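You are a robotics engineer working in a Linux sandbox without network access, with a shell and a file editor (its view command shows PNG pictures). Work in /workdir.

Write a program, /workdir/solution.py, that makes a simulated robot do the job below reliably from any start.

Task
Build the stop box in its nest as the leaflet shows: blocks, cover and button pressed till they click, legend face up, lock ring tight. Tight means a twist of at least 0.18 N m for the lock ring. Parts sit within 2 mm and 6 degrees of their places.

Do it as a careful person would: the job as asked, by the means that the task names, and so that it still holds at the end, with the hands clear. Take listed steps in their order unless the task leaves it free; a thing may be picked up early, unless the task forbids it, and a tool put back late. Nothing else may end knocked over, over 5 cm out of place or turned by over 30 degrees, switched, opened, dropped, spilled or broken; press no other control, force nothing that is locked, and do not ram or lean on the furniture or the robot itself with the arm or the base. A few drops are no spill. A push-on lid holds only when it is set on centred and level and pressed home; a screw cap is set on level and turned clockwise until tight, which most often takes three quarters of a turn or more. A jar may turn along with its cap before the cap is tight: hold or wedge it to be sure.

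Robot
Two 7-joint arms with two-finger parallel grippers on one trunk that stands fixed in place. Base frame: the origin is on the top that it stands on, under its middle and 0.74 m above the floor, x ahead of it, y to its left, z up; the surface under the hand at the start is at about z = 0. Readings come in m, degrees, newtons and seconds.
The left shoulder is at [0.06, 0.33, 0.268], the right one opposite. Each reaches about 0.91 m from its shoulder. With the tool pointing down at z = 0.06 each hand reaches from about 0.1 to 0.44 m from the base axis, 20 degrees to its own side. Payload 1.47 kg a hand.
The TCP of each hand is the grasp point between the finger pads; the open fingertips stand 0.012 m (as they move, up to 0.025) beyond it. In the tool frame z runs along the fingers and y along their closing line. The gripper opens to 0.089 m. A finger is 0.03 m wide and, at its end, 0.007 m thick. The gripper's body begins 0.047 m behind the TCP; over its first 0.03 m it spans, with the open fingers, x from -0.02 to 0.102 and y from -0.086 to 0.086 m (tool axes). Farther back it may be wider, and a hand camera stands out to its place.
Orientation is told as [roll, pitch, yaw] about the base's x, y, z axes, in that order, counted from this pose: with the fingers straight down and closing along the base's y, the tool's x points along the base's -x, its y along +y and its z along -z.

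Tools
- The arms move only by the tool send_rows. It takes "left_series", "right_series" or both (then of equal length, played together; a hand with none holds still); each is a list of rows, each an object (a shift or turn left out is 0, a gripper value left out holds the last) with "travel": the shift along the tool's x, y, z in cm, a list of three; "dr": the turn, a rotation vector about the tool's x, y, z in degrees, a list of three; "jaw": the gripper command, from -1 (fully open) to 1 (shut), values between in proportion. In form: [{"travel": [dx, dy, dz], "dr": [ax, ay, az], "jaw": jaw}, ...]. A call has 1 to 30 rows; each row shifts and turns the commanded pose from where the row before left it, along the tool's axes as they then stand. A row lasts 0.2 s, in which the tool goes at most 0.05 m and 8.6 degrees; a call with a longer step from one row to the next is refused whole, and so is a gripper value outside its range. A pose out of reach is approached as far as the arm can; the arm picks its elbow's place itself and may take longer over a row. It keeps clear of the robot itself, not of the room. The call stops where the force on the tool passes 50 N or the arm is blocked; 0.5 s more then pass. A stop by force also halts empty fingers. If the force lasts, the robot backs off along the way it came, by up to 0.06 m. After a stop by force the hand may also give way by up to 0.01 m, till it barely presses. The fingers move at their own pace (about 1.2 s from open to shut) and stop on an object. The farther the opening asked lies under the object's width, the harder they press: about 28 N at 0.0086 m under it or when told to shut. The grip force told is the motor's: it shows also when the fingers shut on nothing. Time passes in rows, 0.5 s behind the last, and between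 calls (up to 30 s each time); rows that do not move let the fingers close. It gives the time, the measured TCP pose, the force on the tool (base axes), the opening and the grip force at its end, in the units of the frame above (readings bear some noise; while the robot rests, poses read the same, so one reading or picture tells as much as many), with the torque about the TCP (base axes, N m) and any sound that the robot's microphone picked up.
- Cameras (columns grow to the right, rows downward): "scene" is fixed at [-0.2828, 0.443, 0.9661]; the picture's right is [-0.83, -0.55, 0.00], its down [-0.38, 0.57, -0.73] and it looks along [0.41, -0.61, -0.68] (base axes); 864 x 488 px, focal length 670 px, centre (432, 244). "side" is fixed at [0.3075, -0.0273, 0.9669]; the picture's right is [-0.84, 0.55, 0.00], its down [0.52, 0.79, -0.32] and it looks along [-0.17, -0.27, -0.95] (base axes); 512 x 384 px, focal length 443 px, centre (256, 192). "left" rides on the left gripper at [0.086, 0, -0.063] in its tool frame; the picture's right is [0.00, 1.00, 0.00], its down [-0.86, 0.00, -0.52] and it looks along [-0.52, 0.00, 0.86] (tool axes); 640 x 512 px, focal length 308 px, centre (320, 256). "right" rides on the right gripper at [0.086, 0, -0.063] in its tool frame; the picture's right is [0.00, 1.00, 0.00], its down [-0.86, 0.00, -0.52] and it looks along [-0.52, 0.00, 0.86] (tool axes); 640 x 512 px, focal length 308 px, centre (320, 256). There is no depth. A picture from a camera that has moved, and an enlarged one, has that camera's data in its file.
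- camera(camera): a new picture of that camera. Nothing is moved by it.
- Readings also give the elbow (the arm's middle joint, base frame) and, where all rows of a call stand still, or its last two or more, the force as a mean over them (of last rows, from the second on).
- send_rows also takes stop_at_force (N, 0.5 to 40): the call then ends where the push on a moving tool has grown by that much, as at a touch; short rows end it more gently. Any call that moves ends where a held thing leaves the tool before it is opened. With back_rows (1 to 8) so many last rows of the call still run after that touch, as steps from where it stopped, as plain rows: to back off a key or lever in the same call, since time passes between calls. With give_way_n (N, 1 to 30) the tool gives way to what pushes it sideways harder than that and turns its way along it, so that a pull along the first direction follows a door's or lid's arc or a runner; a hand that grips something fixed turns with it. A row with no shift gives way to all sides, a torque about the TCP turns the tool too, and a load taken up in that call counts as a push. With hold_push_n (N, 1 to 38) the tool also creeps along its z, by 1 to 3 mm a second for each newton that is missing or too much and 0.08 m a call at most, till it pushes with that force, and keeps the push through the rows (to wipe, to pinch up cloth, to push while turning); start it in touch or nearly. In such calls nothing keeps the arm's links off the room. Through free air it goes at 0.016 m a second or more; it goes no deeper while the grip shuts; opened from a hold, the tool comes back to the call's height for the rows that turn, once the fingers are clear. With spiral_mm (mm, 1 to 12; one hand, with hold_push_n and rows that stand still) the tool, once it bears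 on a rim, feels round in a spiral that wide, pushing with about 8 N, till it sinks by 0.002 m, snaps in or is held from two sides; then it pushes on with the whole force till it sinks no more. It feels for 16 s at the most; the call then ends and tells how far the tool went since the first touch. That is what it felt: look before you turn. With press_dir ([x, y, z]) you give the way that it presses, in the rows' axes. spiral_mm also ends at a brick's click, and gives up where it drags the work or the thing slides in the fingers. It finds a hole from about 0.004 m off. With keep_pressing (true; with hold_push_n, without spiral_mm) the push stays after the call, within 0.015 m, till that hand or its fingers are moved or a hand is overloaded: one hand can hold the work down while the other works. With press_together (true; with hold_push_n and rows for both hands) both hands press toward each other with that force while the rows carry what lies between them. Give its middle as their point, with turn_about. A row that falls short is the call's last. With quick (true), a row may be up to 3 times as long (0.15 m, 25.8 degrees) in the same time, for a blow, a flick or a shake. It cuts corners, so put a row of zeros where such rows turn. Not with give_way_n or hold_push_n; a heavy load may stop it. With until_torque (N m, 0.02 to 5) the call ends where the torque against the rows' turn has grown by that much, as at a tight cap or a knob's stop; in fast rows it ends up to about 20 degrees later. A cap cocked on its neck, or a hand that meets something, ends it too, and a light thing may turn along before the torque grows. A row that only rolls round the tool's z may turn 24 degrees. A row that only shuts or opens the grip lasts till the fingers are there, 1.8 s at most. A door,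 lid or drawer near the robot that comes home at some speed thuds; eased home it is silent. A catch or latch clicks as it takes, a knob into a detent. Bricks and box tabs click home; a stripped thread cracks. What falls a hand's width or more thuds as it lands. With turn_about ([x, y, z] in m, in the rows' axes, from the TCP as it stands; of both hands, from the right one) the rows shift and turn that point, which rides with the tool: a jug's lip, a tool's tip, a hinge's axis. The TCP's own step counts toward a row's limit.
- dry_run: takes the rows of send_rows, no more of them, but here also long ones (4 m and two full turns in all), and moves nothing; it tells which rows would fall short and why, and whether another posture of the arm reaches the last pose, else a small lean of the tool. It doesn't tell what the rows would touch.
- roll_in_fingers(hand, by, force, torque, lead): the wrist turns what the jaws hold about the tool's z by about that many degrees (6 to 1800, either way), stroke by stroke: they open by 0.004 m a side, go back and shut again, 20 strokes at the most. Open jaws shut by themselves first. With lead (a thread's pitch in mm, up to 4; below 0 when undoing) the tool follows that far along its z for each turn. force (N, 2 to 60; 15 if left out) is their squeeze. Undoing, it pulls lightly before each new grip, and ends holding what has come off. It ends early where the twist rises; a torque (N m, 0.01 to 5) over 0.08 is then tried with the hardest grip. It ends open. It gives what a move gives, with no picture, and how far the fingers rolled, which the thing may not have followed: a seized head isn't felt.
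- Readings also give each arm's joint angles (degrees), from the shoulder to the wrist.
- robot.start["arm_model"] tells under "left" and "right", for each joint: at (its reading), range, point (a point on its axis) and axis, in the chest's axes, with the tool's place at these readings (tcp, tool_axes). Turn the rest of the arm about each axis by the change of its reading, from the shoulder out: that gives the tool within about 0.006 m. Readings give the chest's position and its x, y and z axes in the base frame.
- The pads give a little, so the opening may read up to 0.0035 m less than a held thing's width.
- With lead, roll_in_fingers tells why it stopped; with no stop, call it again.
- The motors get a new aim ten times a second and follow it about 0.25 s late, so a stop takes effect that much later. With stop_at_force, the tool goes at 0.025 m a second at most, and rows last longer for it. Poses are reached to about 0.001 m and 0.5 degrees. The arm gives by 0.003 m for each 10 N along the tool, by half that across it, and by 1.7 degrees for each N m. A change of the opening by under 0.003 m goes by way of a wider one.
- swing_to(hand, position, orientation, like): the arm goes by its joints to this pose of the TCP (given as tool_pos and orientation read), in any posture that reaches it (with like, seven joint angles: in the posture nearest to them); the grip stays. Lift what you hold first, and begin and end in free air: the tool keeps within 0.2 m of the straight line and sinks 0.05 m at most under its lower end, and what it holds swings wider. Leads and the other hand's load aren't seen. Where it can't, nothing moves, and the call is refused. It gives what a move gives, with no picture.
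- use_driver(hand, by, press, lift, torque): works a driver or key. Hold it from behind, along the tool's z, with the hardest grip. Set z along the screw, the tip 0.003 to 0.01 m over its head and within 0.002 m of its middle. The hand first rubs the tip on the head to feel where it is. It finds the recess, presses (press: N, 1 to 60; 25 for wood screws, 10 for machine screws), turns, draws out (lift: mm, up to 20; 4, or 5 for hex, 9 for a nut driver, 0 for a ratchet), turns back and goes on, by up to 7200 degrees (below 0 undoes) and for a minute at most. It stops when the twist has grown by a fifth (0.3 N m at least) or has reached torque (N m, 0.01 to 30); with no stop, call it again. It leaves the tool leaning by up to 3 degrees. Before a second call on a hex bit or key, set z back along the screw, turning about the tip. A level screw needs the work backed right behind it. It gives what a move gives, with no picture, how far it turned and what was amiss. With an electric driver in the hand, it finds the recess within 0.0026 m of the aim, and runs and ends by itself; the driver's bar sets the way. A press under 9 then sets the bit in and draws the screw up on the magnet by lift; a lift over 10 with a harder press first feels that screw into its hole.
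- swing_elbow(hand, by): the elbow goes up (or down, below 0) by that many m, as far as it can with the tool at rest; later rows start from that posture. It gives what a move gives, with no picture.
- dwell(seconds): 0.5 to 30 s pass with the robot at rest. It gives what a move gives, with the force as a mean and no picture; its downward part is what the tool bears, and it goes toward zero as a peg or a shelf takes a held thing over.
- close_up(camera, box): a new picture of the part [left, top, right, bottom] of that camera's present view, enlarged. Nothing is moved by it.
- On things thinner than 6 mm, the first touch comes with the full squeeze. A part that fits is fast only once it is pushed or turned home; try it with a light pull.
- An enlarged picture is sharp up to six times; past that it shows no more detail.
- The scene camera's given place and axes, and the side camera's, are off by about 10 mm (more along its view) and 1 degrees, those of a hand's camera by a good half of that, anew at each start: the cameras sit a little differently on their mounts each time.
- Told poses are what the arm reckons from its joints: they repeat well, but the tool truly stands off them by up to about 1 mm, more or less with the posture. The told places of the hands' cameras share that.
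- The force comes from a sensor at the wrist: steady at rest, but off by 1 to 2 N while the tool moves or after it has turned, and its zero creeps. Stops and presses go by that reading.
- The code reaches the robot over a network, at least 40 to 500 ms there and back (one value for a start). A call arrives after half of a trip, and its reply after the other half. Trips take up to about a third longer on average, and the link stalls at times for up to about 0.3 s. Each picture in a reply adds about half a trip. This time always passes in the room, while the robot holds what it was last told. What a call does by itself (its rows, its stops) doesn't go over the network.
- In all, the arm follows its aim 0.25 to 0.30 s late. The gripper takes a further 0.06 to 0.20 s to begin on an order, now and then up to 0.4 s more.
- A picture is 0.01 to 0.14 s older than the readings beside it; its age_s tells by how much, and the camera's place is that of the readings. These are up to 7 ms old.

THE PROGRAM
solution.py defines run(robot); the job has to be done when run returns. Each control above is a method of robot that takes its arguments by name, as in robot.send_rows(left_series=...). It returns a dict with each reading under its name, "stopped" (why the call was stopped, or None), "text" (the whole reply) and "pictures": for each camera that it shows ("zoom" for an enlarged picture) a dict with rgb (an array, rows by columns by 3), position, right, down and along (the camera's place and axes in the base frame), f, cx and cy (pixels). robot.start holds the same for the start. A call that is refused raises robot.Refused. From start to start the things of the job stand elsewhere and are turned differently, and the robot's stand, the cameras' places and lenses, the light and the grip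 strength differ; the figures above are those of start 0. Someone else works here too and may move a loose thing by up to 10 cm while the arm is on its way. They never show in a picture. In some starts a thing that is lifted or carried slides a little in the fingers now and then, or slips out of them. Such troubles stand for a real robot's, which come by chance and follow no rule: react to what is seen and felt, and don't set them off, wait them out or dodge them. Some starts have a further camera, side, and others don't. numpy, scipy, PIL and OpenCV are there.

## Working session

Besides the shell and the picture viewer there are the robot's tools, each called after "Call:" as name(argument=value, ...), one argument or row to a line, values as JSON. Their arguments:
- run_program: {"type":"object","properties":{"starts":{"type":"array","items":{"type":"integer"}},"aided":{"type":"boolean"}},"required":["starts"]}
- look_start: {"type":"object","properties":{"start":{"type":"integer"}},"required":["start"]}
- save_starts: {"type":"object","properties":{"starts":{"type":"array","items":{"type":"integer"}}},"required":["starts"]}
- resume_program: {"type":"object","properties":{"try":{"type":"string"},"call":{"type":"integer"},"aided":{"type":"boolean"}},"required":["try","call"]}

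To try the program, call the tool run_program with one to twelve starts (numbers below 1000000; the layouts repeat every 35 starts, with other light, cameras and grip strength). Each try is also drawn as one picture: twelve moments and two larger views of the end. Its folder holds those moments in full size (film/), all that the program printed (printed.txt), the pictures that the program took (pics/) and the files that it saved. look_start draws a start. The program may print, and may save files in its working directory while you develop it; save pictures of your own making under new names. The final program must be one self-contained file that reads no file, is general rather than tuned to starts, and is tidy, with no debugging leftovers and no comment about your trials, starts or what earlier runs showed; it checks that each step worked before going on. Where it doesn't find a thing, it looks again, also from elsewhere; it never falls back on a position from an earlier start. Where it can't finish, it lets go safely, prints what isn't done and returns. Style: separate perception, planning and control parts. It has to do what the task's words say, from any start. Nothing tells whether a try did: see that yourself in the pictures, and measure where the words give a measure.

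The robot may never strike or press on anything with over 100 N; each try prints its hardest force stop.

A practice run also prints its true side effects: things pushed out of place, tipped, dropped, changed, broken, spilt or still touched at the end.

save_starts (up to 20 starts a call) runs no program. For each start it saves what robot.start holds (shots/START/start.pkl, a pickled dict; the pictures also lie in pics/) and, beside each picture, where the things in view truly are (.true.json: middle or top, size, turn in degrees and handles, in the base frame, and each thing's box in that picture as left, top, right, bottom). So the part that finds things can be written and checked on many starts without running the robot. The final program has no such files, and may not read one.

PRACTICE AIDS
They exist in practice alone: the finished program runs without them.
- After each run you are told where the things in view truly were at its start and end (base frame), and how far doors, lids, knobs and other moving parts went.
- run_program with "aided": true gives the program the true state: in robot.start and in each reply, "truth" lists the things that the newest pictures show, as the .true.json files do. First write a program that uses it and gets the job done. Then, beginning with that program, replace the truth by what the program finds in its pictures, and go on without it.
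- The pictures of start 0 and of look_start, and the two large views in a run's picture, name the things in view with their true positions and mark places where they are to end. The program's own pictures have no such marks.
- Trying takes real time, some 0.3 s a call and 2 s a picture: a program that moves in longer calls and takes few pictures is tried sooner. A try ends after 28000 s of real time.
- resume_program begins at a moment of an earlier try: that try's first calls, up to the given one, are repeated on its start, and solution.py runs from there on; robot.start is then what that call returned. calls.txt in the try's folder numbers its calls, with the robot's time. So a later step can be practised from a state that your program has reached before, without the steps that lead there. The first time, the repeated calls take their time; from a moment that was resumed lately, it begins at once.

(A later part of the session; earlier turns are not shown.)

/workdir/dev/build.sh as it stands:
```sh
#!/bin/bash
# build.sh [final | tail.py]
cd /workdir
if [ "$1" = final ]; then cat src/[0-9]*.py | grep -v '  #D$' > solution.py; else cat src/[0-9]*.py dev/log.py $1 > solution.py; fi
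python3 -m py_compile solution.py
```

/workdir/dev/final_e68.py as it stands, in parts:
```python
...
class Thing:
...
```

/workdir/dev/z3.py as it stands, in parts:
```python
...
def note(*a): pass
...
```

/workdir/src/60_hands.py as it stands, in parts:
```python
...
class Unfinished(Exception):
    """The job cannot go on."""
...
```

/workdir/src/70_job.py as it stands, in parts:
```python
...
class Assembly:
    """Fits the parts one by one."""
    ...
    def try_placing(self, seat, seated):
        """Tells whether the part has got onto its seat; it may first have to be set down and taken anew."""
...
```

Call:
run_program(
  starts=[270,271,272,273,274,275,276,277,278,279,280,281],
)

```text
start 270: the program ran to its end; ended at 880 s after 738 calls; force stops 0; side effects: none; picture: runs/077_start270/film.png
truly, at the start (base frame, m): cable gland middle [0.457, -0.148, 0.01], turned -174.0 degrees; legend plate middle [0.358, -0.06, 0.018], turned -90.0 degrees; stop box cover middle [0.212, -0.294, 0.031], turned -63.0 degrees; lock ring middle [0.2, -0.566, 0.005], turned -22.0 degrees; mushroom button middle [0.381, -0.486, 0.014], turned -75.0 degrees; red contact block middle [0.252, -0.138, 0.022], turned 71.0 degrees; green contact block middle [0.408, -0.313, 0.022], turned -106.0 degrees; red contact block middle [0.303, -0.224, 0.022], turned 77.0 degrees; joint cover middle [0.323, 0.225, 0.083], turned -90.0 degrees; stop box base middle [0.333, -0.365, 0.021], turned -90.0 degrees; safety goggles middle [0.518, -0.88, 0.257], turned -80.0 degrees; leaflet middle [0.603, -0.307, 0.133], turned -90.0 degrees; leaflet middle [0.622, 0.295, 0.133], turned -90.0 degrees
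truly, at the end (base frame, m): cable gland middle [0.332, -0.409, 0.025], turned -90.0 degrees; legend plate middle [0.333, -0.365, 0.064], turned -91.0 degrees; stop box cover middle [0.333, -0.365, 0.06], turned -90.0 degrees; lock ring middle [0.333, -0.365, 0.07], turned -16.0 degrees; mushroom button middle [0.332, -0.365, 0.093], turned -45.0 degrees; red contact block middle [0.333, -0.381, 0.032], turned -90.0 degrees; green contact block middle [0.333, -0.365, 0.032], turned 90.0 degrees; red contact block middle [0.333, -0.349, 0.032], turned 90.0 degrees; stop box base middle [0.333, -0.365, 0.021], turned -90.0 degrees; leaflet middle [0.603, -0.307, 0.133], turned -90.0 degrees; joint cover middle [0.323, 0.225, 0.083], turned -90.0 degrees
Trying again: the red block slipped out of the fingers.
Trying again: the red block had to be drawn away from the wall of the box.
Trying again: the fingers did not get hold of the red block.
Trying again: the red block had to be drawn away from the wall of the box.
Trying again: the gland slipped out of the fingers.
Built: 5 parts clicked home, and the lock ring took 0.29 N m.

start 271: the program ran to its end; ended at 983 s after 756 calls; force stops 0; side effects: none; picture: runs/077_start271/film.png
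truly, at the start (base frame, m): cable gland middle [0.211, -0.408, 0.01], turned -129.0 degrees; legend plate middle [0.358, -0.06, 0.018], turned -90.0 degrees; stop box cover middle [0.144, -0.527, 0.031], turned 31.0 degrees; lock ring middle [0.431, -0.455, 0.005], turned -128.0 degrees; mushroom button middle [0.331, -0.511, 0.014], turned 143.0 degrees; red contact block middle [0.372, -0.241, 0.022], turned -143.0 degrees; green contact block middle [0.198, -0.028, 0.022], turned 44.0 degrees; red contact block middle [0.223, 0.023, 0.022], turned -80.0 degrees; leaflet middle [0.606, -0.261, 0.133], turned -85.0 degrees; joint cover middle [0.323, 0.225, 0.083], turned -90.0 degrees; worn brake disc middle [0.283, 0.09, 0.008], turned -80.0 degrees; leaflet middle [0.622, 0.295, 0.133], turned -90.0 degrees
truly, at the end (base frame, m): cable gland middle [0.333, -0.41, 0.025], turned -91.0 degrees; legend plate middle [0.333, -0.365, 0.064], turned -91.0 degrees; stop box cover middle [0.333, -0.365, 0.06], turned 179.0 degrees; lock ring middle [0.333, -0.365, 0.07], turned -104.0 degrees; mushroom button middle [0.333, -0.365, 0.093], turned 168.0 degrees; red contact block middle [0.333, -0.349, 0.032], turned 90.0 degrees; green contact block middle [0.333, -0.365, 0.032], turned -90.0 degrees; red contact block middle [0.333, -0.381, 0.032], turned 89.0 degrees; stop box base middle [0.333, -0.365, 0.021], turned -91.0 degrees; leaflet middle [0.606, -0.261, 0.133], turned -85.0 degrees; joint cover middle [0.323, 0.225, 0.083], turned -90.0 degrees
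Trying again: the red block slipped out of the fingers.
Trying again: the fingers did not get hold of the gland.
Trying again: the fingers did not get hold of the gland.
Trying again: the fingers did not get hold of the gland.
Trying again: the ring slipped out of the fingers.
Built: 5 parts clicked home, and the lock ring took 0.28 N m.

start 272: the program ran to its end; ended at 526 s after 467 calls; force stops 0; side effects: none; picture: runs/077_start272/film.png
truly, at the start (base frame, m): cable gland middle [0.352, -0.132, 0.01], turned 5.0 degrees; legend plate middle [0.258, 0.14, 0.018], turned -90.0 degrees; stop box cover middle [0.084, -0.166, 0.031], turned -146.0 degrees; lock ring middle [0.342, -0.207, 0.005], turned -93.0 degrees; mushroom button middle [0.28, -0.065, 0.014], turned -7.0 degrees; red contact block middle [0.342, -0.063, 0.022], turned 30.0 degrees; green contact block middle [0.103, 0.005, 0.022], turned 18.0 degrees; red contact block middle [-0.019, 0.169, 0.022], turned -12.0 degrees; safety goggles middle [0.418, -0.68, 0.257], turned -80.0 degrees; leaflet middle [0.523, -0.019, 0.133], turned -93.0 degrees; stop box base middle [0.233, -0.165, 0.021], turned -90.0 degrees; top tool cabinet drawer middle [0.316, -0.83, 0.123], slid to 0.0 (shut 0.0, open 0.375); second tool cabinet drawer middle [0.316, -0.83, 0.015], slid to 0.0 (shut 0.0, open 0.375)
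truly, at the end (base frame, m): cable gland middle [0.232, -0.21, 0.025], turned -91.0 degrees; legend plate middle [0.233, -0.165, 0.064], turned -91.0 degrees; stop box cover middle [0.233, -0.165, 0.06], turned 179.0 degrees; lock ring middle [0.233, -0.165, 0.07], turned -28.0 degrees; mushroom button middle [0.233, -0.165, 0.093], turned -23.0 degrees; red contact block middle [0.233, -0.181, 0.032], turned 89.0 degrees; green contact block middle [0.233, -0.165, 0.032], turned -91.0 degrees; red contact block middle [0.233, -0.149, 0.032], turned 89.0 degrees; stop box base middle [0.233, -0.165, 0.021], turned -91.0 degrees; joint cover middle [0.223, 0.425, 0.083], turned -90.0 degrees; leaflet middle [0.523, -0.019, 0.133], turned -93.0 degrees; leaflet middle [0.522, 0.495, 0.133], turned -90.0 degrees
truly, parts that move: top tool cabinet drawer slides from 0 (shut) to 375 (open) mm: 0 at the start, 0 to 0 on the way, 0 at the end; second tool cabinet drawer slides from 0 (shut) to 375 (open) mm: 0 at the start, 0 to 0 on the way, 0 at the end
Built: 5 parts clicked home, and the lock ring took 0.26 N m.

start 273: the program ran to its end; ended at 595 s after 537 calls; force stops 0; side effects: none; picture: runs/077_start273/film.png
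truly, at the start (base frame, m): cable gland middle [0.236, -0.295, 0.01], turned 114.0 degrees; legend plate middle [0.358, -0.06, 0.018], turned -90.0 degrees; stop box cover middle [0.317, -0.542, 0.031], turned -132.0 degrees; lock ring middle [0.475, -0.531, 0.005], turned -128.0 degrees; mushroom button middle [0.416, -0.452, 0.014], turned 77.0 degrees; red contact block middle [0.187, -0.281, 0.022], turned -172.0 degrees; green contact block middle [0.454, -0.228, 0.022], turned 75.0 degrees; red contact block middle [0.164, -0.213, 0.022], turned -88.0 degrees; leaflet middle [0.611, -0.247, 0.133], turned -96.0 degrees; safety goggles middle [0.518, -0.88, 0.257], turned -80.0 degrees; worn brake disc middle [0.283, 0.09, 0.008], turned -80.0 degrees; stop box base middle [0.333, -0.365, 0.021], turned -90.0 degrees; top tool cabinet drawer middle [0.416, -1.03, 0.123], slid to 0.0 (shut 0.0, open 0.375)
truly, at the end (base frame, m): cable gland middle [0.333, -0.41, 0.025], turned -90.0 degrees; legend plate middle [0.333, -0.365, 0.064], turned -90.0 degrees; stop box cover middle [0.333, -0.365, 0.06], turned -180.0 degrees; lock ring middle [0.333, -0.365, 0.07], turned -106.0 degrees; mushroom button middle [0.333, -0.365, 0.093], turned 104.0 degrees; red contact block middle [0.333, -0.381, 0.032], turned 90.0 degrees; green contact block middle [0.333, -0.365, 0.032], turned -90.0 degrees; red contact block middle [0.333, -0.349, 0.032], turned 90.0 degrees; stop box base middle [0.333, -0.365, 0.021], turned -90.0 degrees; leaflet middle [0.611, -0.247, 0.133], turned -96.0 degrees
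truly, parts that move: top tool cabinet drawer slides from 0 (shut) to 375 (open) mm: 0 at the start, 0 to 0 on the way, 0 at the end
Built: 5 parts clicked home, and the lock ring took 0.30 N m.

start 274: the program ran to its end; ended at 569 s after 430 calls; force stops 0; side effects: none; picture: runs/077_start274/film.png
truly, at the start (base frame, m): cable gland middle [0.324, -0.158, 0.01], turned 41.0 degrees; legend plate middle [0.358, -0.06, 0.018], turned -90.0 degrees; stop box cover middle [0.24, -0.252, 0.031], turned 94.0 degrees; lock ring middle [0.303, -0.556, 0.005], turned -167.0 degrees; mushroom button middle [0.208, -0.511, 0.014], turned -136.0 degrees; red contact block middle [0.403, -0.275, 0.022], turned -97.0 degrees; green contact block middle [0.139, -0.103, 0.022], turned 110.0 degrees; red contact block middle [0.398, -0.21, 0.022], turned 171.0 degrees; worn brake disc middle [0.283, 0.09, 0.008], turned -80.0 degrees; stop box base middle [0.333, -0.365, 0.021], turned -90.0 degrees; leaflet middle [0.577, -0.39, 0.133], turned -99.0 degrees; joint cover middle [0.323, 0.225, 0.083], turned -90.0 degrees; safety goggles middle [0.518, -0.88, 0.257], turned -80.0 degrees
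truly, at the end (base frame, m): cable gland middle [0.333, -0.41, 0.025], turned -90.0 degrees; legend plate middle [0.333, -0.365, 0.064], turned -90.0 degrees; stop box cover middle [0.333, -0.365, 0.06], turned 90.0 degrees; lock ring middle [0.333, -0.365, 0.07], turned -145.0 degrees; mushroom button middle [0.332, -0.365, 0.093], turned -92.0 degrees; red contact block middle [0.333, -0.349, 0.032], turned 90.0 degrees; green contact block middle [0.333, -0.365, 0.032], turned 90.0 degrees; red contact block middle [0.333, -0.381, 0.032], turned -90.0 degrees; stop box base middle [0.333, -0.365, 0.021], turned -90.0 degrees; leaflet middle [0.577, -0.39, 0.133], turned -99.0 degrees; joint cover middle [0.323, 0.225, 0.083], turned -90.0 degrees
Built: 5 parts clicked home, and the lock ring took 0.28 N m.

start 275: the program ran to its end; ended at 1864 s after 1174 calls; force stops 0; side effects: none; picture: runs/077_start275/film.png
truly, at the start (base frame, m): cable gland middle [0.286, -0.21, 0.01], turned -60.0 degrees; legend plate middle [0.258, -0.06, 0.018], turned -90.0 degrees; stop box cover middle [0.188, -0.518, 0.031], turned -105.0 degrees; lock ring middle [0.329, -0.456, 0.005], turned -134.0 degrees; mushroom button middle [0.164, -0.247, 0.014], turned 138.0 degrees; red contact block middle [0.076, -0.161, 0.022], turned 153.0 degrees; green contact block middle [0.404, -0.089, 0.022], turned 158.0 degrees; red contact block middle [0.218, -0.149, 0.022], turned 54.0 degrees; stop box base middle [0.233, -0.365, 0.021], turned -90.0 degrees; leaflet middle [0.501, -0.393, 0.133], turned -97.0 degrees; leaflet middle [0.522, 0.295, 0.133], turned -90.0 degrees; worn brake disc middle [0.183, 0.09, 0.008], turned -80.0 degrees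; joint cover middle [0.223, 0.225, 0.083], turned -90.0 degrees
truly, at the end (base frame, m): cable gland middle [0.286, -0.21, 0.01], turned -60.0 degrees; legend plate middle [0.258, -0.06, 0.018], turned -90.0 degrees; stop box cover middle [0.188, -0.518, 0.031], turned -105.0 degrees; lock ring middle [0.329, -0.456, 0.005], turned -134.0 degrees; mushroom button middle [0.164, -0.247, 0.014], turned 138.0 degrees; red contact block middle [0.498, -0.05, 0.022], turned 40.0 degrees; green contact block middle [0.404, -0.089, 0.022], turned 158.0 degrees; red contact block middle [0.218, -0.149, 0.022], turned 54.0 degrees; leaflet middle [0.522, 0.295, 0.133], turned -90.0 degrees; leaflet middle [0.501, -0.393, 0.133], turned -97.0 degrees; joint cover middle [0.223, 0.225, 0.083], turned -90.0 degrees; worn brake disc middle [0.183, 0.09, 0.008], turned -80.0 degrees
Trying again: the red block did not go in.
Trying again: the red block is not seen on its seat.
Trying again: the red block slipped out of the fingers.
Trying again: the hand did not get over the box.
Trying again: the hand did not get over the box.
Trying again: the hand did not get over the box.
Trying again: the red block slipped out of the fingers.
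Trying again: the hand did not get over the box.
Trying again: the hand did not get over the box.
Trying again: the hand did not get over the box.
Trying again: the hand did not get over the box.
Trying again: the hand did not get over the box.
Trying again: the hand did not get over the box.
Trying again: the hand did not get over the box.
Trying again: the hand did not get over the box.
Trying again: the hand did not get over the box.
Trying again: the hand did not get over the box.
Trying again: the hand did not get over the box.
Trying again: the hand did not get over the box.
Trying again: the hand did not get over the box.
Trying again: the hand did not get over the box.
Stopped: the red block could not be fitted. Not done: red block, green block, red block, gland, cover, legend, ring, button.

start 276: the program ran to its end; ended at 670 s after 503 calls; force stops 0; side effects: none; picture: runs/077_start276/film.png
truly, at the start (base frame, m): cable gland middle [0.175, -0.001, 0.01], turned 119.0 degrees; legend plate middle [0.258, 0.14, 0.018], turned -90.0 degrees; stop box cover middle [0.096, -0.211, 0.031], turned -41.0 degrees; lock ring middle [0.198, -0.063, 0.005], turned 64.0 degrees; mushroom button middle [0.187, -0.354, 0.014], turned 144.0 degrees; red contact block middle [0.248, 0.213, 0.022], turned 0.0 degrees; green contact block middle [0.054, 0.136, 0.022], turned 77.0 degrees; red contact block middle [0.275, -0.089, 0.022], turned -30.0 degrees; leaflet middle [0.489, -0.091, 0.133], turned -98.0 degrees; safety goggles middle [0.418, -0.68, 0.257], turned -80.0 degrees; stop box base middle [0.233, -0.165, 0.021], turned -90.0 degrees; top tool cabinet drawer middle [0.316, -0.83, 0.123], slid to 0.0 (shut 0.0, open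 0.375)
truly, at the end (base frame, m): cable gland middle [0.233, -0.21, 0.025], turned -90.0 degrees; legend plate middle [0.233, -0.165, 0.064], turned -90.0 degrees; stop box cover middle [0.233, -0.165, 0.06], turned -90.0 degrees; lock ring middle [0.233, -0.165, 0.07], turned 26.0 degrees; mushroom button middle [0.233, -0.166, 0.093], turned -157.0 degrees; red contact block middle [0.233, -0.149, 0.032], turned -90.0 degrees; green contact block middle [0.233, -0.165, 0.032], turned 90.0 degrees; red contact block middle [0.233, -0.181, 0.032], turned 90.0 degrees; stop box base middle [0.233, -0.165, 0.021], turned -90.0 degrees; leaflet middle [0.489, -0.091, 0.133], turned -98.0 degrees; joint cover middle [0.223, 0.425, 0.083], turned -90.0 degrees; leaflet middle [0.522, 0.495, 0.133], turned -90.0 degrees
truly, parts that move: top tool cabinet drawer slides from 0 (shut) to 375 (open) mm: 0 at the start, 0 to 0 on the way, 0 at the end
Built: 5 parts clicked home, and the lock ring took 0.26 N m.

start 277: the program ran to its end; ended at 623 s after 438 calls; force stops 0; side effects: none; picture: runs/077_start277/film.png
truly, at the start (base frame, m): cable gland middle [0.196, -0.306, 0.01], turned -58.0 degrees; legend plate middle [0.358, -0.06, 0.018], turned -90.0 degrees; stop box cover middle [0.233, -0.51, 0.031], turned 2.0 degrees; lock ring middle [0.266, -0.153, 0.005], turned 84.0 degrees; mushroom button middle [0.342, -0.254, 0.014], turned -108.0 degrees; red contact block middle [0.264, -0.055, 0.022], turned -65.0 degrees; green contact block middle [0.351, -0.12, 0.022], turned 45.0 degrees; red contact block middle [0.437, -0.392, 0.022], turned 29.0 degrees; leaflet middle [0.568, -0.201, 0.133], turned -90.0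 degrees; stop box base middle [0.333, -0.365, 0.021], turned -90.0 degrees; worn brake disc middle [0.283, 0.09, 0.008], turned -80.0 degrees; joint cover middle [0.323, 0.225, 0.083], turned -90.0 degrees; safety goggles middle [0.518, -0.88, 0.257], turned -80.0 degrees
truly, at the end (base frame, m): cable gland middle [0.333, -0.41, 0.025], turned -91.0 degrees; legend plate middle [0.333, -0.365, 0.064], turned -91.0 degrees; stop box cover middle [0.333, -0.365, 0.06], turned 89.0 degrees; lock ring middle [0.333, -0.365, 0.07], turned 30.0 degrees; mushroom button middle [0.333, -0.365, 0.093], turned -109.0 degrees; red contact block middle [0.333, -0.349, 0.032], turned 89.0 degrees; green contact block middle [0.333, -0.365, 0.032], turned -91.0 degrees; red contact block middle [0.333, -0.381, 0.032], turned 90.0 degrees; stop box base middle [0.333, -0.365, 0.021], turned -91.0 degrees; leaflet middle [0.568, -0.201, 0.133], turned -90.0 degrees; joint cover middle [0.323, 0.225, 0.083], turned -90.0 degrees
Built: 5 parts clicked home, and the lock ring took 0.28 N m.

start 278: the program ran to its end; ended at 863 s after 725 calls; force stops 0; side effects: none; picture: runs/077_start278/film.png
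truly, at the start (base frame, m): cable gland middle [0.472, -0.423, 0.01], turned 76.0 degrees; legend plate middle [0.358, -0.06, 0.018], turned -90.0 degrees; stop box cover middle [0.373, -0.515, 0.031], turned -145.0 degrees; lock ring middle [0.196, -0.293, 0.005], turned -33.0 degrees; mushroom button middle [0.378, -0.276, 0.014], turned -73.0 degrees; red contact block middle [0.268, -0.275, 0.022], turned 135.0 degrees; green contact block middle [0.123, -0.239, 0.022], turned -2.0 degrees; red contact block middle [0.32, -0.123, 0.022], turned 33.0 degrees; leaflet middle [0.622, -0.315, 0.133], turned -90.0 degrees; stop box base middle [0.333, -0.365, 0.021], turned -90.0 degrees; joint cover middle [0.323, 0.225, 0.083], turned -90.0 degrees; worn brake disc middle [0.283, 0.09, 0.008], turned -80.0 degrees; safety goggles middle [0.518, -0.88, 0.257], turned -80.0 degrees; leaflet middle [0.622, 0.295, 0.133], turned -90.0 degrees
truly, at the end (base frame, m): cable gland middle [0.333, -0.41, 0.025], turned -91.0 degrees; legend plate middle [0.333, -0.365, 0.064], turned -92.0 degrees; stop box cover middle [0.333, -0.365, 0.06], turned -1.0 degrees; lock ring middle [0.333, -0.365, 0.07], turned -73.0 degrees; mushroom button middle [0.333, -0.365, 0.093], turned -164.0 degrees; red contact block middle [0.333, -0.349, 0.032], turned 90.0 degrees; green contact block middle [0.333, -0.365, 0.032], turned -90.0 degrees; red contact block middle [0.333, -0.381, 0.032], turned -91.0 degrees; stop box base middle [0.333, -0.365, 0.021], turned -91.0 degrees; leaflet middle [0.622, -0.315, 0.133], turned -90.0 degrees; joint cover middle [0.323, 0.225, 0.083], turned -90.0 degrees
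Trying again: the red block slipped out of the fingers.
Trying again: the cover is no longer where it was.
Built: 5 parts clicked home, and the lock ring took 0.28 N m.

start 279: the program ran to its end; ended at 563 s after 456 calls; force stops 0; side effects: none; picture: runs/077_start279/film.png
truly, at the start (base frame, m): cable gland middle [0.181, -0.147, 0.01], turned -2.0 degrees; legend plate middle [0.358, -0.06, 0.018], turned -90.0 degrees; stop box cover middle [0.359, -0.221, 0.031], turned -141.0 degrees; lock ring middle [0.234, -0.507, 0.005], turned 79.0 degrees; mushroom button middle [0.412, -0.398, 0.014], turned -34.0 degrees; red contact block middle [0.268, -0.093, 0.022], turned -119.0 degrees; green contact block middle [0.183, -0.335, 0.022], turned 94.0 degrees; red contact block middle [0.471, -0.183, 0.022], turned -162.0 degrees; leaflet middle [0.616, -0.273, 0.133], turned -94.0 degrees; worn brake disc middle [0.283, 0.09, 0.008], turned -80.0 degrees; joint cover middle [0.323, 0.225, 0.083], turned -90.0 degrees; stop box base middle [0.333, -0.365, 0.021], turned -90.0 degrees; safety goggles middle [0.518, -0.88, 0.257], turned -80.0 degrees; leaflet middle [0.622, 0.295, 0.133], turned -90.0 degrees
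truly, at the end (base frame, m): cable gland middle [0.333, -0.41, 0.025], turned -91.0 degrees; legend plate middle [0.333, -0.365, 0.064], turned -91.0 degrees; stop box cover middle [0.333, -0.365, 0.06], turned 179.0 degrees; lock ring middle [0.333, -0.365, 0.07], turned 116.0 degrees; mushroom button middle [0.333, -0.365, 0.093], turned 10.0 degrees; red contact block middle [0.333, -0.381, 0.032], turned 89.0 degrees; green contact block middle [0.333, -0.365, 0.032], turned -91.0 degrees; red contact block middle [0.333, -0.349, 0.032], turned 89.0 degrees; stop box base middle [0.333, -0.365, 0.021], turned -91.0 degrees; leaflet middle [0.616, -0.273, 0.133], turned -94.0 degrees; joint cover middle [0.323, 0.225, 0.083], turned -90.0 degrees
Built: 5 parts clicked home, and the lock ring took 0.27 N m.

start 280: the program ran to its end; ended at 531 s after 425 calls; force stops 0; side effects: none; picture: runs/077_start280/film.png
truly, at the start (base frame, m): cable gland middle [0.176, -0.045, 0.01], turned -157.0 degrees; legend plate middle [0.308, -0.06, 0.018], turned -90.0 degrees; stop box cover middle [0.198, -0.572, 0.031], turned 65.0 degrees; lock ring middle [0.346, -0.152, 0.005], turned 32.0 degrees; mushroom button middle [0.166, -0.233, 0.014], turned 140.0 degrees; red contact block middle [0.219, -0.1, 0.022], turned 74.0 degrees; green contact block middle [0.384, -0.247, 0.022], turned 71.0 degrees; red contact block middle [0.422, -0.38, 0.022], turned -62.0 degrees; leaflet middle [0.571, -0.2, 0.133], turned -89.0 degrees; joint cover middle [0.273, 0.225, 0.083], turned -90.0 degrees; worn brake disc middle [0.233, 0.09, 0.008], turned -80.0 degrees; stop box base middle [0.283, -0.365, 0.021], turned -90.0 degrees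; leaflet middle [0.572, 0.295, 0.133], turned -90.0 degrees; safety goggles middle [0.468, -0.88, 0.257], turned -80.0 degrees
truly, at the end (base frame, m): cable gland middle [0.282, -0.41, 0.025], turned -91.0 degrees; legend plate middle [0.283, -0.365, 0.064], turned -91.0 degrees; stop box cover middle [0.283, -0.365, 0.06], turned -1.0 degrees; lock ring middle [0.283, -0.365, 0.07], turned -37.0 degrees; mushroom button middle [0.283, -0.365, 0.093], turned 81.0 degrees; red contact block middle [0.283, -0.381, 0.032], turned -91.0 degrees; green contact block middle [0.283, -0.365, 0.032], turned -91.0 degrees; red contact block middle [0.283, -0.349, 0.032], turned -91.0 degrees; stop box base middle [0.283, -0.365, 0.021], turned -91.0 degrees; leaflet middle [0.571, -0.2, 0.133], turned -89.0 degrees; joint cover middle [0.273, 0.225, 0.083], turned -90.0 degrees
Built: 5 parts clicked home, and the lock ring took 0.27 N m.

start 281: the program ran to its end; ended at 615 s after 525 calls; force stops 0; side effects: none; picture: runs/077_start281/film.png
truly, at the start (base frame, m): cable gland middle [0.394, -0.199, 0.01], turned 141.0 degrees; legend plate middle [0.358, -0.06, 0.018], turned -90.0 degrees; stop box cover middle [0.512, -0.597, 0.031], turned 149.0 degrees; lock ring middle [0.379, -0.465, 0.005], turned 45.0 degrees; mushroom button middle [0.315, -0.474, 0.014], turned -68.0 degrees; red contact block middle [0.16, 0.024, 0.022], turned 80.0 degrees; green contact block middle [0.203, -0.336, 0.022], turned -154.0 degrees; red contact block middle [0.288, -0.219, 0.022], turned 52.0 degrees; leaflet middle [0.562, -0.284, 0.133], turned -80.0 degrees; stop box base middle [0.333, -0.365, 0.021], turned -90.0 degrees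; worn brake disc middle [0.283, 0.09, 0.008], turned -80.0 degrees; safety goggles middle [0.518, -0.88, 0.257], turned -80.0 degrees; joint cover middle [0.323, 0.225, 0.083], turned -90.0 degrees
truly, at the end (base frame, m): cable gland middle [0.333, -0.41, 0.025], turned -91.0 degrees; legend plate middle [0.333, -0.365, 0.064], turned -91.0 degrees; stop box cover middle [0.333, -0.365, 0.06], turned 89.0 degrees; lock ring middle [0.333, -0.365, 0.07], turned 172.0 degrees; mushroom button middle [0.333, -0.365, 0.093], turned 8.0 degrees; red contact block middle [0.333, -0.381, 0.032], turned -90.0 degrees; green contact block middle [0.333, -0.365, 0.032], turned 89.0 degrees; red contact block middle [0.333, -0.349, 0.032], turned -90.0 degrees; stop box base middle [0.333, -0.365, 0.021], turned -91.0 degrees; leaflet middle [0.562, -0.284, 0.133], turned -80.0 degrees
Built: 5 parts clicked home, and the lock ring took 0.30 N m.
```

View /workdir/runs/077_start275/film.png

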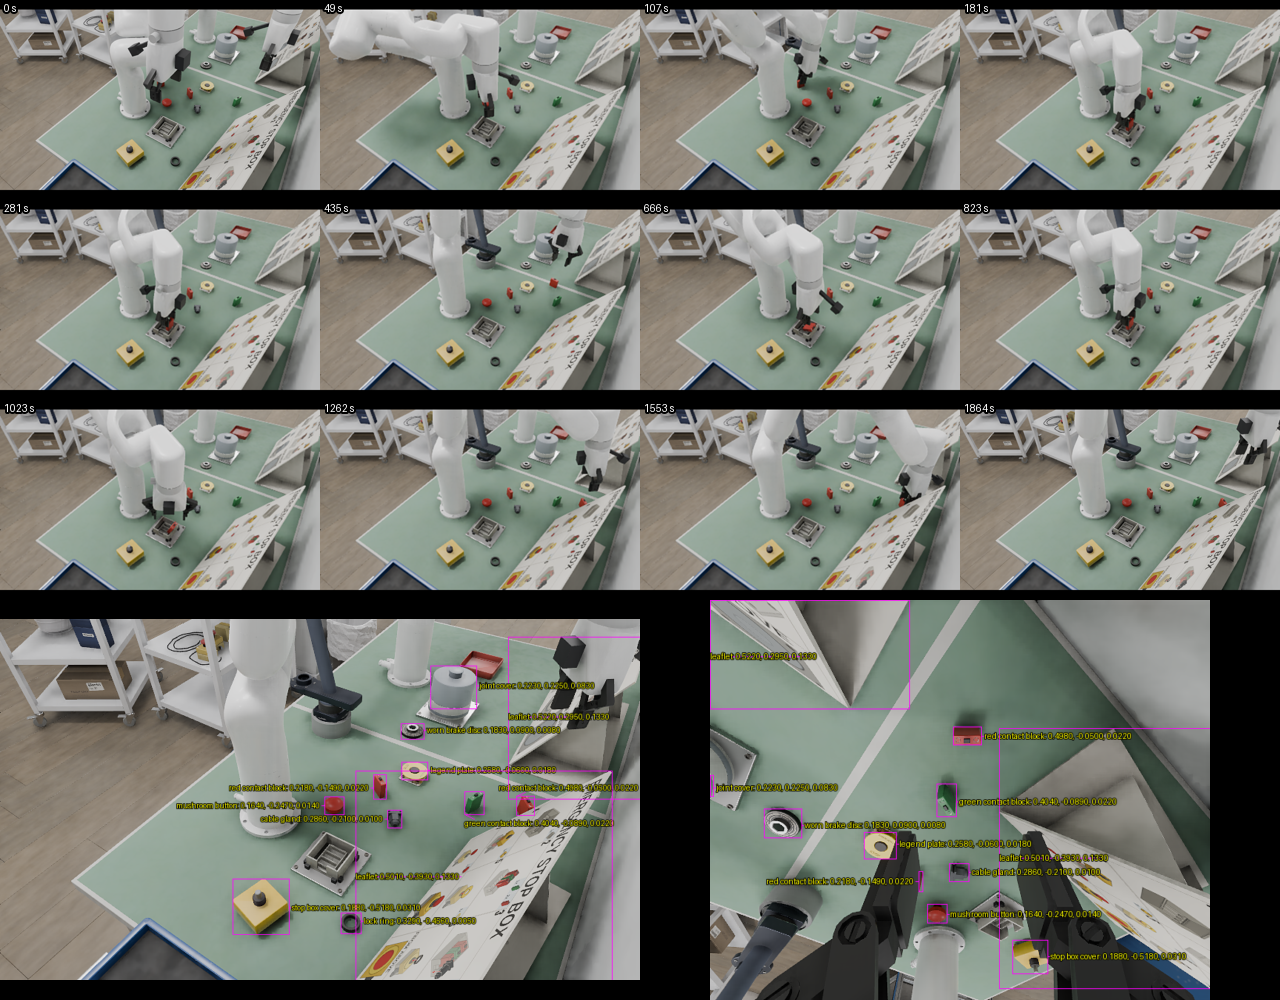

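```bash
cd /workdir; ls runs/077_start275 runs/077_start275/pics | head -60; head -90 runs/077_start275/calls.txt | grep -v dry_run; cat runs/077_start275/pics/$(ls runs/077_start275/pics | grep json | sed -n 8p)
```

```text
runs/077_start275:
calls.txt
film
film.png
pics
printed.txt
solution.py

runs/077_start275/pics:
000_left.json
000_left.png
000_right.json
000_right.png
000_scene.json
000_scene.png
000_side.json
000_side.png
008_right.json
008_right.png
012_right.json
012_right.png
015_right.json
015_right.png
019_right.json
019_right.png
022_right.json
022_right.png
026_right.json
026_right.png
030_zoom.json
030_zoom.png
034_zoom.json
034_zoom.png
040_zoom.json
040_zoom.png
051_zoom.json
051_zoom.png
057_right.json
057_right.png
063_right.json
063_right.png
066_right.json
066_right.png
078_zoom.json
078_zoom.png
1022_zoom.json
1022_zoom.png
1050_zoom.json
1050_zoom.png
1079_zoom.json
1079_zoom.png
1107_zoom.json
1107_zoom.png
1135_zoom.json
1135_zoom.png
113_zoom.json
113_zoom.png
1164_zoom.json
1164_zoom.png
1192_zoom.json
1 1.4 s send_rows
2 3.3 s send_rows
4 7.3 s swing_to
6 11.5 s swing_to
7 11.9 s camera
9 13.9 s swing_to
10 14.3 s camera
12 16.7 s swing_to
13 17.0 s camera
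15 19.2 s swing_to
16 19.6 s camera
18 21.9 s swing_to
19 22.3 s camera
21 24.6 s swing_to
22 25.0 s camera
24 33.0 s swing_to
25 33.4 s close_up
27 38.7 s swing_to
28 39.1 s close_up
30 41.8 s swing_to
32 43.9 s send_rows
33 44.2 s close_up
35 46.7 s send_rows
36 49.0 s swing_to
37 50.9 s swing_to
38 52.6 s swing_to
39 54.5 s swing_to
41 56.6 s send_rows
42 57.0 s close_up
44 64.0 s send_rows
45 67.6 s swing_to
46 67.9 s camera
48 70.3 s swing_to
49 72.2 s swing_to
50 74.8 s swing_to
51 75.2 s camera
53 78.4 s swing_to
54 78.7 s camera
59 91.2 s send_rows
60 94.7 s swing_to
62 96.5 s send_rows
64 97.2 s close_up
67 100.8 s dwell
68 102.0 s send_rows
69 105.3 s send_rows
70 107.0 s send_rows
71 108.5 s send_rows
72 110.5 s send_rows
74 112.3 s send_rows
75 115.0 s swing_to
77 116.9 s send_rows
79 119.8 s send_rows
80 122.1 s send_rows
81 123.6 s send_rows
82 125.4 s send_rows
86 129.0 s send_rows
87 130.5 s send_rows
88 132.1 s swing_to
89 134.7 s swing_to
{"position": [0.2935, -0.1082, 0.4679], "right": [0.7076, -0.7066, -0.0059], "down": [-0.6902, -0.6928, 0.2086], "along": [-0.1515, -0.1436, -0.9779], "f": 308.0, "cx": 320.0, "cy": 256.0, "age_s": 0.03}
```

```bash
cd /workdir; cat > /tmp/tail.py <<'E'

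_place = Assembly.place
def place(self, seat):
    planner, seated = self.hands.planner, Thing(seat.kind, self.nest @ seat.pose)
    planner.tried.clear()
    for _ in range(6):
        try:
            if self.try_placing(seat, seated):
                planner.fixed.append(seated)
                return seated
        except Mishap as mishap:
            print(f"Trying again: {mishap}.")
            note("MISHAP", mishap)
    raise Unfinished(f"the {seat.kind.name} could not be fitted")
Assembly.place = place
E
dev/build.sh /tmp/tail.py; python3 - <<'E'
import cv2,numpy as np
ims=[cv2.resize(cv2.imread(f'/workdir/runs/077_start275/pics/{n}_zoom.png'),(640,512)) for n in ('030','034','040','051')]
cv2.imwrite('/workdir/tmp/c275.png',np.vstack([np.hstack(ims[:2]),np.hstack(ims[2:])]))
E
```

```text
(no output)
```

Call:
run_program(
  starts=[275],
  aided=true,
)

```text
start 275: the program ran to its end; ended at 696 s after 449 calls; force stops 0; side effects: none; picture: runs/078_start275/film.png
truly, at the start (base frame, m): cable gland middle [0.286, -0.21, 0.01], turned -60.0 degrees; legend plate middle [0.258, -0.06, 0.018], turned -90.0 degrees; stop box cover middle [0.188, -0.518, 0.031], turned -105.0 degrees; lock ring middle [0.329, -0.456, 0.005], turned -134.0 degrees; mushroom button middle [0.164, -0.247, 0.014], turned 138.0 degrees; red contact block middle [0.076, -0.161, 0.022], turned 153.0 degrees; green contact block middle [0.404, -0.089, 0.022], turned 158.0 degrees; red contact block middle [0.218, -0.149, 0.022], turned 54.0 degrees; stop box base middle [0.233, -0.365, 0.021], turned -90.0 degrees; leaflet middle [0.501, -0.393, 0.133], turned -97.0 degrees; leaflet middle [0.522, 0.295, 0.133], turned -90.0 degrees; worn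 brake disc middle [0.183, 0.09, 0.008], turned -80.0 degrees; joint cover middle [0.223, 0.225, 0.083], turned -90.0 degrees
truly, at the end (base frame, m): cable gland middle [0.233, -0.409, 0.025], turned -90.0 degrees; legend plate middle [0.258, -0.06, 0.018], turned -90.0 degrees; stop box cover middle [0.233, -0.365, 0.06], turned -90.0 degrees; lock ring middle [0.329, -0.456, 0.005], turned -134.0 degrees; mushroom button middle [0.164, -0.247, 0.014], turned 138.0 degrees; red contact block middle [0.233, -0.381, 0.032], turned -90.0 degrees; green contact block middle [0.233, -0.365, 0.032], turned 90.0 degrees; red contact block middle [0.233, -0.349, 0.032], turned -90.0 degrees; worn brake disc middle [0.183, 0.09, 0.008], turned -80.0 degrees; joint cover middle [0.223, 0.225, 0.083], turned -90.0 degrees; stop box base middle [0.233, -0.365, 0.021], turned -90.0 degrees; leaflet middle [0.522, 0.295, 0.133], turned -90.0 degrees; leaflet middle [0.501, -0.393, 0.133], turned -97.0 degrees
Stopped: the legend was not found. Not done: legend, ring, button.
```

View /workdir/tmp/c275.png

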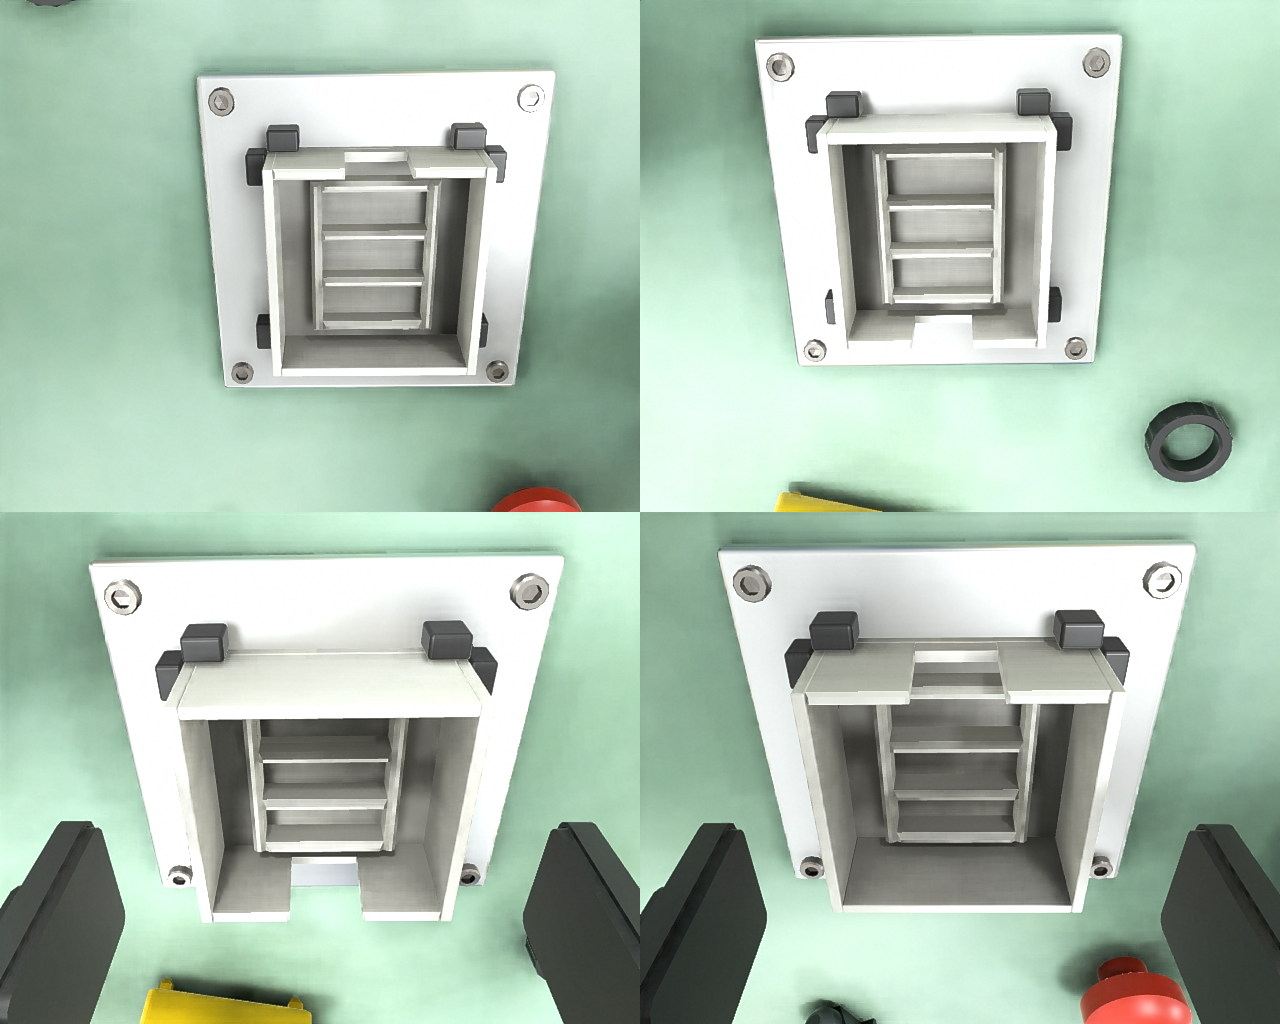

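```bash
cd /workdir; grep -n "^calibrate\|^thing\|^locate\|^LEAD\|^STEP\|^insert\|^MISHAP" -A0 runs/078_start275/log.txt | grep -v "^--" | cut -c1-330 | head -60; grep -n "^calibrate" -A1 runs/078_start275/log.txt | cut -c1-300; sed -n 1,112p src/20_view.py
```

```text
20:calibrate 0.8980263157894737 [ 232.28 -364.75    0.    -90.  ] (array([ -2.33,   3.06,  -0.15,  -0.35,  -0.86,   0.39, -12.08,   5.1 ,  -0.  ,  -0.06,  -0.33,   0.01]), [np.float32(38.519287), np.float32(172.04744), np.float32(926.8417), np.float32(1026.6719)])
31:calibrate 0.6915448805253888 [ 232.63 -364.66    0.    -90.03] (array([-3.09,  3.49, -0.48, -0.25, -0.72,  0.52, -0.09,  0.36, -0.03,  0.69, -0.36, -0.1 ]), [np.float32(250.84355), np.float32(599.0198), np.float32(1503.2131), np.float32(1935.5615)])
41:thing red block [ 218.28 -148.32    0.     51.  ] 0.71
42:thing green block [405.66 -88.76   0.   159.  ] 0.85
43:thing red block [  78.39 -159.37    0.    141.  ] 0.69
44:thing gland [ 281.63 -198.78    0.    -60.  ] 0.82
45:thing ring [ 329.54 -456.42    0.      0.  ] 0.66
46:thing button [ 162.71 -245.94    0.      0.  ] 0.93
47:STEP red block
76:insert [0 0] short by 2.1
82:STEP green block
114:insert [0 0] short by 7.3
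120:insert [-0.75 -0.  ] short by 10.1
126:insert [0.75 0.  ] short by 7.3
142:insert [0 0] short by 3.3
158:STEP red block
211:insert [0 0] short by 1.7
217:STEP gland
247:insert [0 0] short by 13.3
259:STEP cover
260:LEAD cover [ 232.63 -364.66   62.1 ]
301:locate cover 1.04 flat 1.06 [ 185.51 -519.08   33.36] lean 1.9 0.0
302:LEAD cover [ 185.98 -519.33   33.1 ]
336:locate cover 1.58 flat 1.56 [ 187.2  -517.6    33.66] lean 0.5 0.0
338:thing cover [ 187.14 -517.5     0.   -105.08] 0
339:thing ring [ 329.54 -456.42    0.      0.  ] 0.66
340:thing button [ 162.71 -245.94    0.      0.  ] 0.93
370:insert [0 0] short by 3.6
376:insert [-0.75 -0.  ] short by 5.5
382:insert [0.75 0.  ] short by 5.9
398:insert [0 0] short by 1.0
404:STEP legend
405:LEAD legend [ 232.63 -364.66   63.45]
446:locate legend 0.67 flat 0.65 [ 226.77 -373.73   29.37] lean 94.5 90.0
457:LEAD legend [282.06 -78.09  19.  ]
492:locate legend 1.10 flat 0.51 [256.72 -59.66  17.21] lean 3.6 180.0
509:LEAD legend [ 430.49 -379.27   43.  ]
541:locate legend 0.98 flat 0.72 [ 430.49 -379.65   48.57] lean 80.2 90.0
542:LEAD legend [ 439.57 -247.26   35.  ]
573:locate legend 0.53 flat 0.55 [ 442.33 -252.24   33.92] lean 105.7 90.0
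574:LEAD legend [278.83 -55.88   3.  ]
609:locate legend 1.25 flat 0.56 [256.59 -59.27  17.71] lean 1.0 180.0
610:LEAD legend [256.59 -59.27  17.71]
646:locate legend 1.22 flat 0.62 [256.91 -59.82  18.01] lean 1.1 180.0
20:calibrate 0.8980263157894737 [ 232.28 -364.75    0.    -90.  ] (array([ -2.33,   3.06,  -0.15,  -0.35,  -0.86,   0.39, -12.08,   5.1 ,  -0.  ,  -0.06,  -0.33,   0.01]), [np.float32(38.519287), np.float32(172.04744), np.float32(926.8417), np.float32(1026.6719)])
21-    43.8 r swing 0 [ 232.2 -364.2  149.9   89.8] F [ 0.8  0.3 -3.7] tz 0.02 gap 88.8 0.0 J [-68 -11 175 -92]
--
31:calibrate 0.6915448805253888 [ 232.63 -364.66    0.    -90.03] (array([-3.09,  3.49, -0.48, -0.25, -0.72,  0.52, -0.09,  0.36, -0.03,  0.69, -0.36, -0.1 ]), [np.float32(250.84355), np.float32(599.0198), np.float32(1503.2131), np.float32(1935.5615)])
32-    65.8 r send_ 4 [ 232.4 -364.4  149.3  -90.1] F [ 1.1  0.  -3.6] tz 0.01 gap 88.8 0.2 J [-86 -43 172 120]
# ======================================================================================
# Perception: pictures, and fitting shapes to their edges
# ======================================================================================

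BRIGHTNESS = np.full((1, 3), 0.577, np.float32)
HUE = np.array([(1, -1, 0), (0.5, 0.5, -1), (0.12, 0.12, 0.12)], np.float32)


TABLE, RED, GREEN, YELLOW, GREY, WHITE, SHADE, OTHER, HIDDEN, DARK = range(10)


def tints(picture):
    """How bright each pixel is, how pale (against green) and how warm, as logarithms."""
    red, green, blue = np.moveaxis(np.log(picture + 8), -1, 0)
    return green, red + blue - 2 * green, red - blue


def commonest(first, second):
    counts, firsts, seconds = np.histogram2d(first, second, 120, ((-0.8, 0.4), (-0.6, 0.6)))
    row, column = np.unravel_index(ndimage.gaussian_filter(counts, 2).argmax(), counts.shape)
    return firsts[row:row + 2].mean(), seconds[column:column + 2].mean()


class Camera:
    """What has been learnt of a hand's camera: how it sits on the hand, and how it shows colours."""

    def __init__(self):
        self.mount = CAMERA_MOUNT
        self.calibrated = False
        self.table_tint = self.contrast = None

    def learn_colours(self, views):
        """Notes the tint of the green table, and how far that is from the tint of white things."""
        bright, pale, warm = tints(np.vstack([view.smooth[::2, ::2].reshape(-1, 3) for view in views]))
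        brightest = bright + pale / 2 > np.percentile(bright + pale / 2, 93)
        white = commonest(pale[brightest], warm[brightest])
        greenish = (pale < white[0] - 0.09) & (np.abs(warm - white[1]) < 0.15)
        self.table_tint = commonest(pale[greenish], warm[greenish])
        self.contrast = np.clip(white[0] - self.table_tint[0], 0.12, 0.3)

    def colour_classes(self, picture, shadow_width):
        """Names each pixel's colour, relative to the table around it: that undoes wide shadows."""
        bright, pale, warm = tints(picture)
        pale, warm = (pale - self.table_tint[0]) / self.contrast, (warm - self.table_tint[1]) / self.contrast
        likely = (np.abs(pale + 0.45) < 0.95) & (np.abs(warm) < 0.55)
        bright = bright - (np.median(bright[likely]) if likely.any() else bright.mean())
        weight = ndimage.uniform_filter(likely + 0.005, shadow_width)
        bright, pale, warm = (layer - ndimage.uniform_filter(layer * likely, shadow_width) / weight
                              for layer in (bright, pale, warm))
        grey = (np.abs(pale - 1.4) < 0.85) & (np.abs(warm - 0.3) < 1)
        table = (np.abs(pale) < 0.9) & (np.abs(warm) < 0.7)
        tests = {RED: (pale > 1.6) & (warm > 1.6), GREEN: (pale < -0.8) & (np.abs(warm) < -0.6 * pale),
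                 YELLOW: (pale < 1.2) & (warm > np.clip(1.15 - 2 * bright, 0.8, 2.2)),
                 WHITE: grey & (bright > 0.2), DARK: grey & (bright < -0.15) & (warm < 0.33), GREY: grey,
                 SHADE: table & (bright < -0.27), TABLE: table}
        return np.select(list(tests.values()), list(tests), OTHER).astype(np.uint8)


class View:
    """A picture from a hand's camera, with the pose of the tool and the gap of the fingers."""

    def __init__(self, picture, tool, gap, camera):
        self.rgb = np.asarray(picture["rgb"])
        self.smooth = cv2.GaussianBlur(self.rgb.astype(np.float32), (0, 0), 1.0)
        self.size = np.array(self.rgb.shape[1::-1])
        self.focal = picture["f"]
        self.centre = np.array([picture["cx"], picture["cy"]]) - 0.5
        self.tool, self.gap, self.camera = tool, gap, camera
        self.fingers = fingers(gap)

    @property
    def pose(self):
        return self.tool @ self.camera.mount

    def pixels(self, in_camera):
        return self.centre + self.focal * in_camera[..., :2] / np.maximum(in_camera[..., 2:], 1.0)

    def project(self, points):
        return self.pixels(moved(inverse(self.pose), points))

    def on_level(self, pixels, height):
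        """Where the lines of sight through pixels meet a level plane."""
        flat = (np.asarray(pixels, float) - self.centre) / self.focal
        rays = np.concatenate([flat, np.ones_like(flat[..., :1])], -1) @ self.pose[:3, :3].T
        return self.pose[:3, 3] + rays * (height - self.pose[2, 3]) / np.minimum(rays[..., 2:], -1e-6)

    def scale(self, point):
        """Pixels to a millimetre at a point."""
        return self.focal / max(moved(inverse(self.pose), point)[2], 1.0)

    def inside(self, pixels, margin=3):
        return ((pixels >= margin) & (pixels < self.size - margin)).all(-1)

    @cached_property
    def colours(self):
        colours = self.camera.colour_classes(self.smooth, int(60 * self.focal / self.pose[2, 3]))
        colours[grown(self.silhouette(self.fingers, self.tool), 12)] = HIDDEN
        return colours

    def silhouette(self, solid, pose, corner=(0, 0), size=None, zoom=1.0):
        """The pixels that a solid covers, in the whole picture or in a window of it."""
        place = inverse(self.pose) @ pose

        def filled(*pieces):
            mask = np.zeros((self.size if size is None else size)[::-1], np.uint8)
            for piece in pieces:
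                pixels = np.round((self.pixels(moved(place, piece)) * zoom - corner) * 16).astype(np.int32)
                cv2.fillConvexPoly(mask, cv2.convexHull(pixels), 1, cv2.LINE_8, 4)
            return mask > 0

        mask = filled(*solid.pieces)
        return mask & ~(filled(solid.bore[0]) & filled(solid.bore[1])) if solid.bore else mask
```

```bash
cd /workdir; python3 - <<'E'
import cv2,numpy as np
ims=[cv2.imread(f'/workdir/runs/077_start275/pics/{n}_right.png') for n in ('015','019','022','026')]
cv2.imwrite('/workdir/tmp/s275.png',np.vstack([np.hstack(ims[:2]),np.hstack(ims[2:])]))
E
```

```text
(no output)
```

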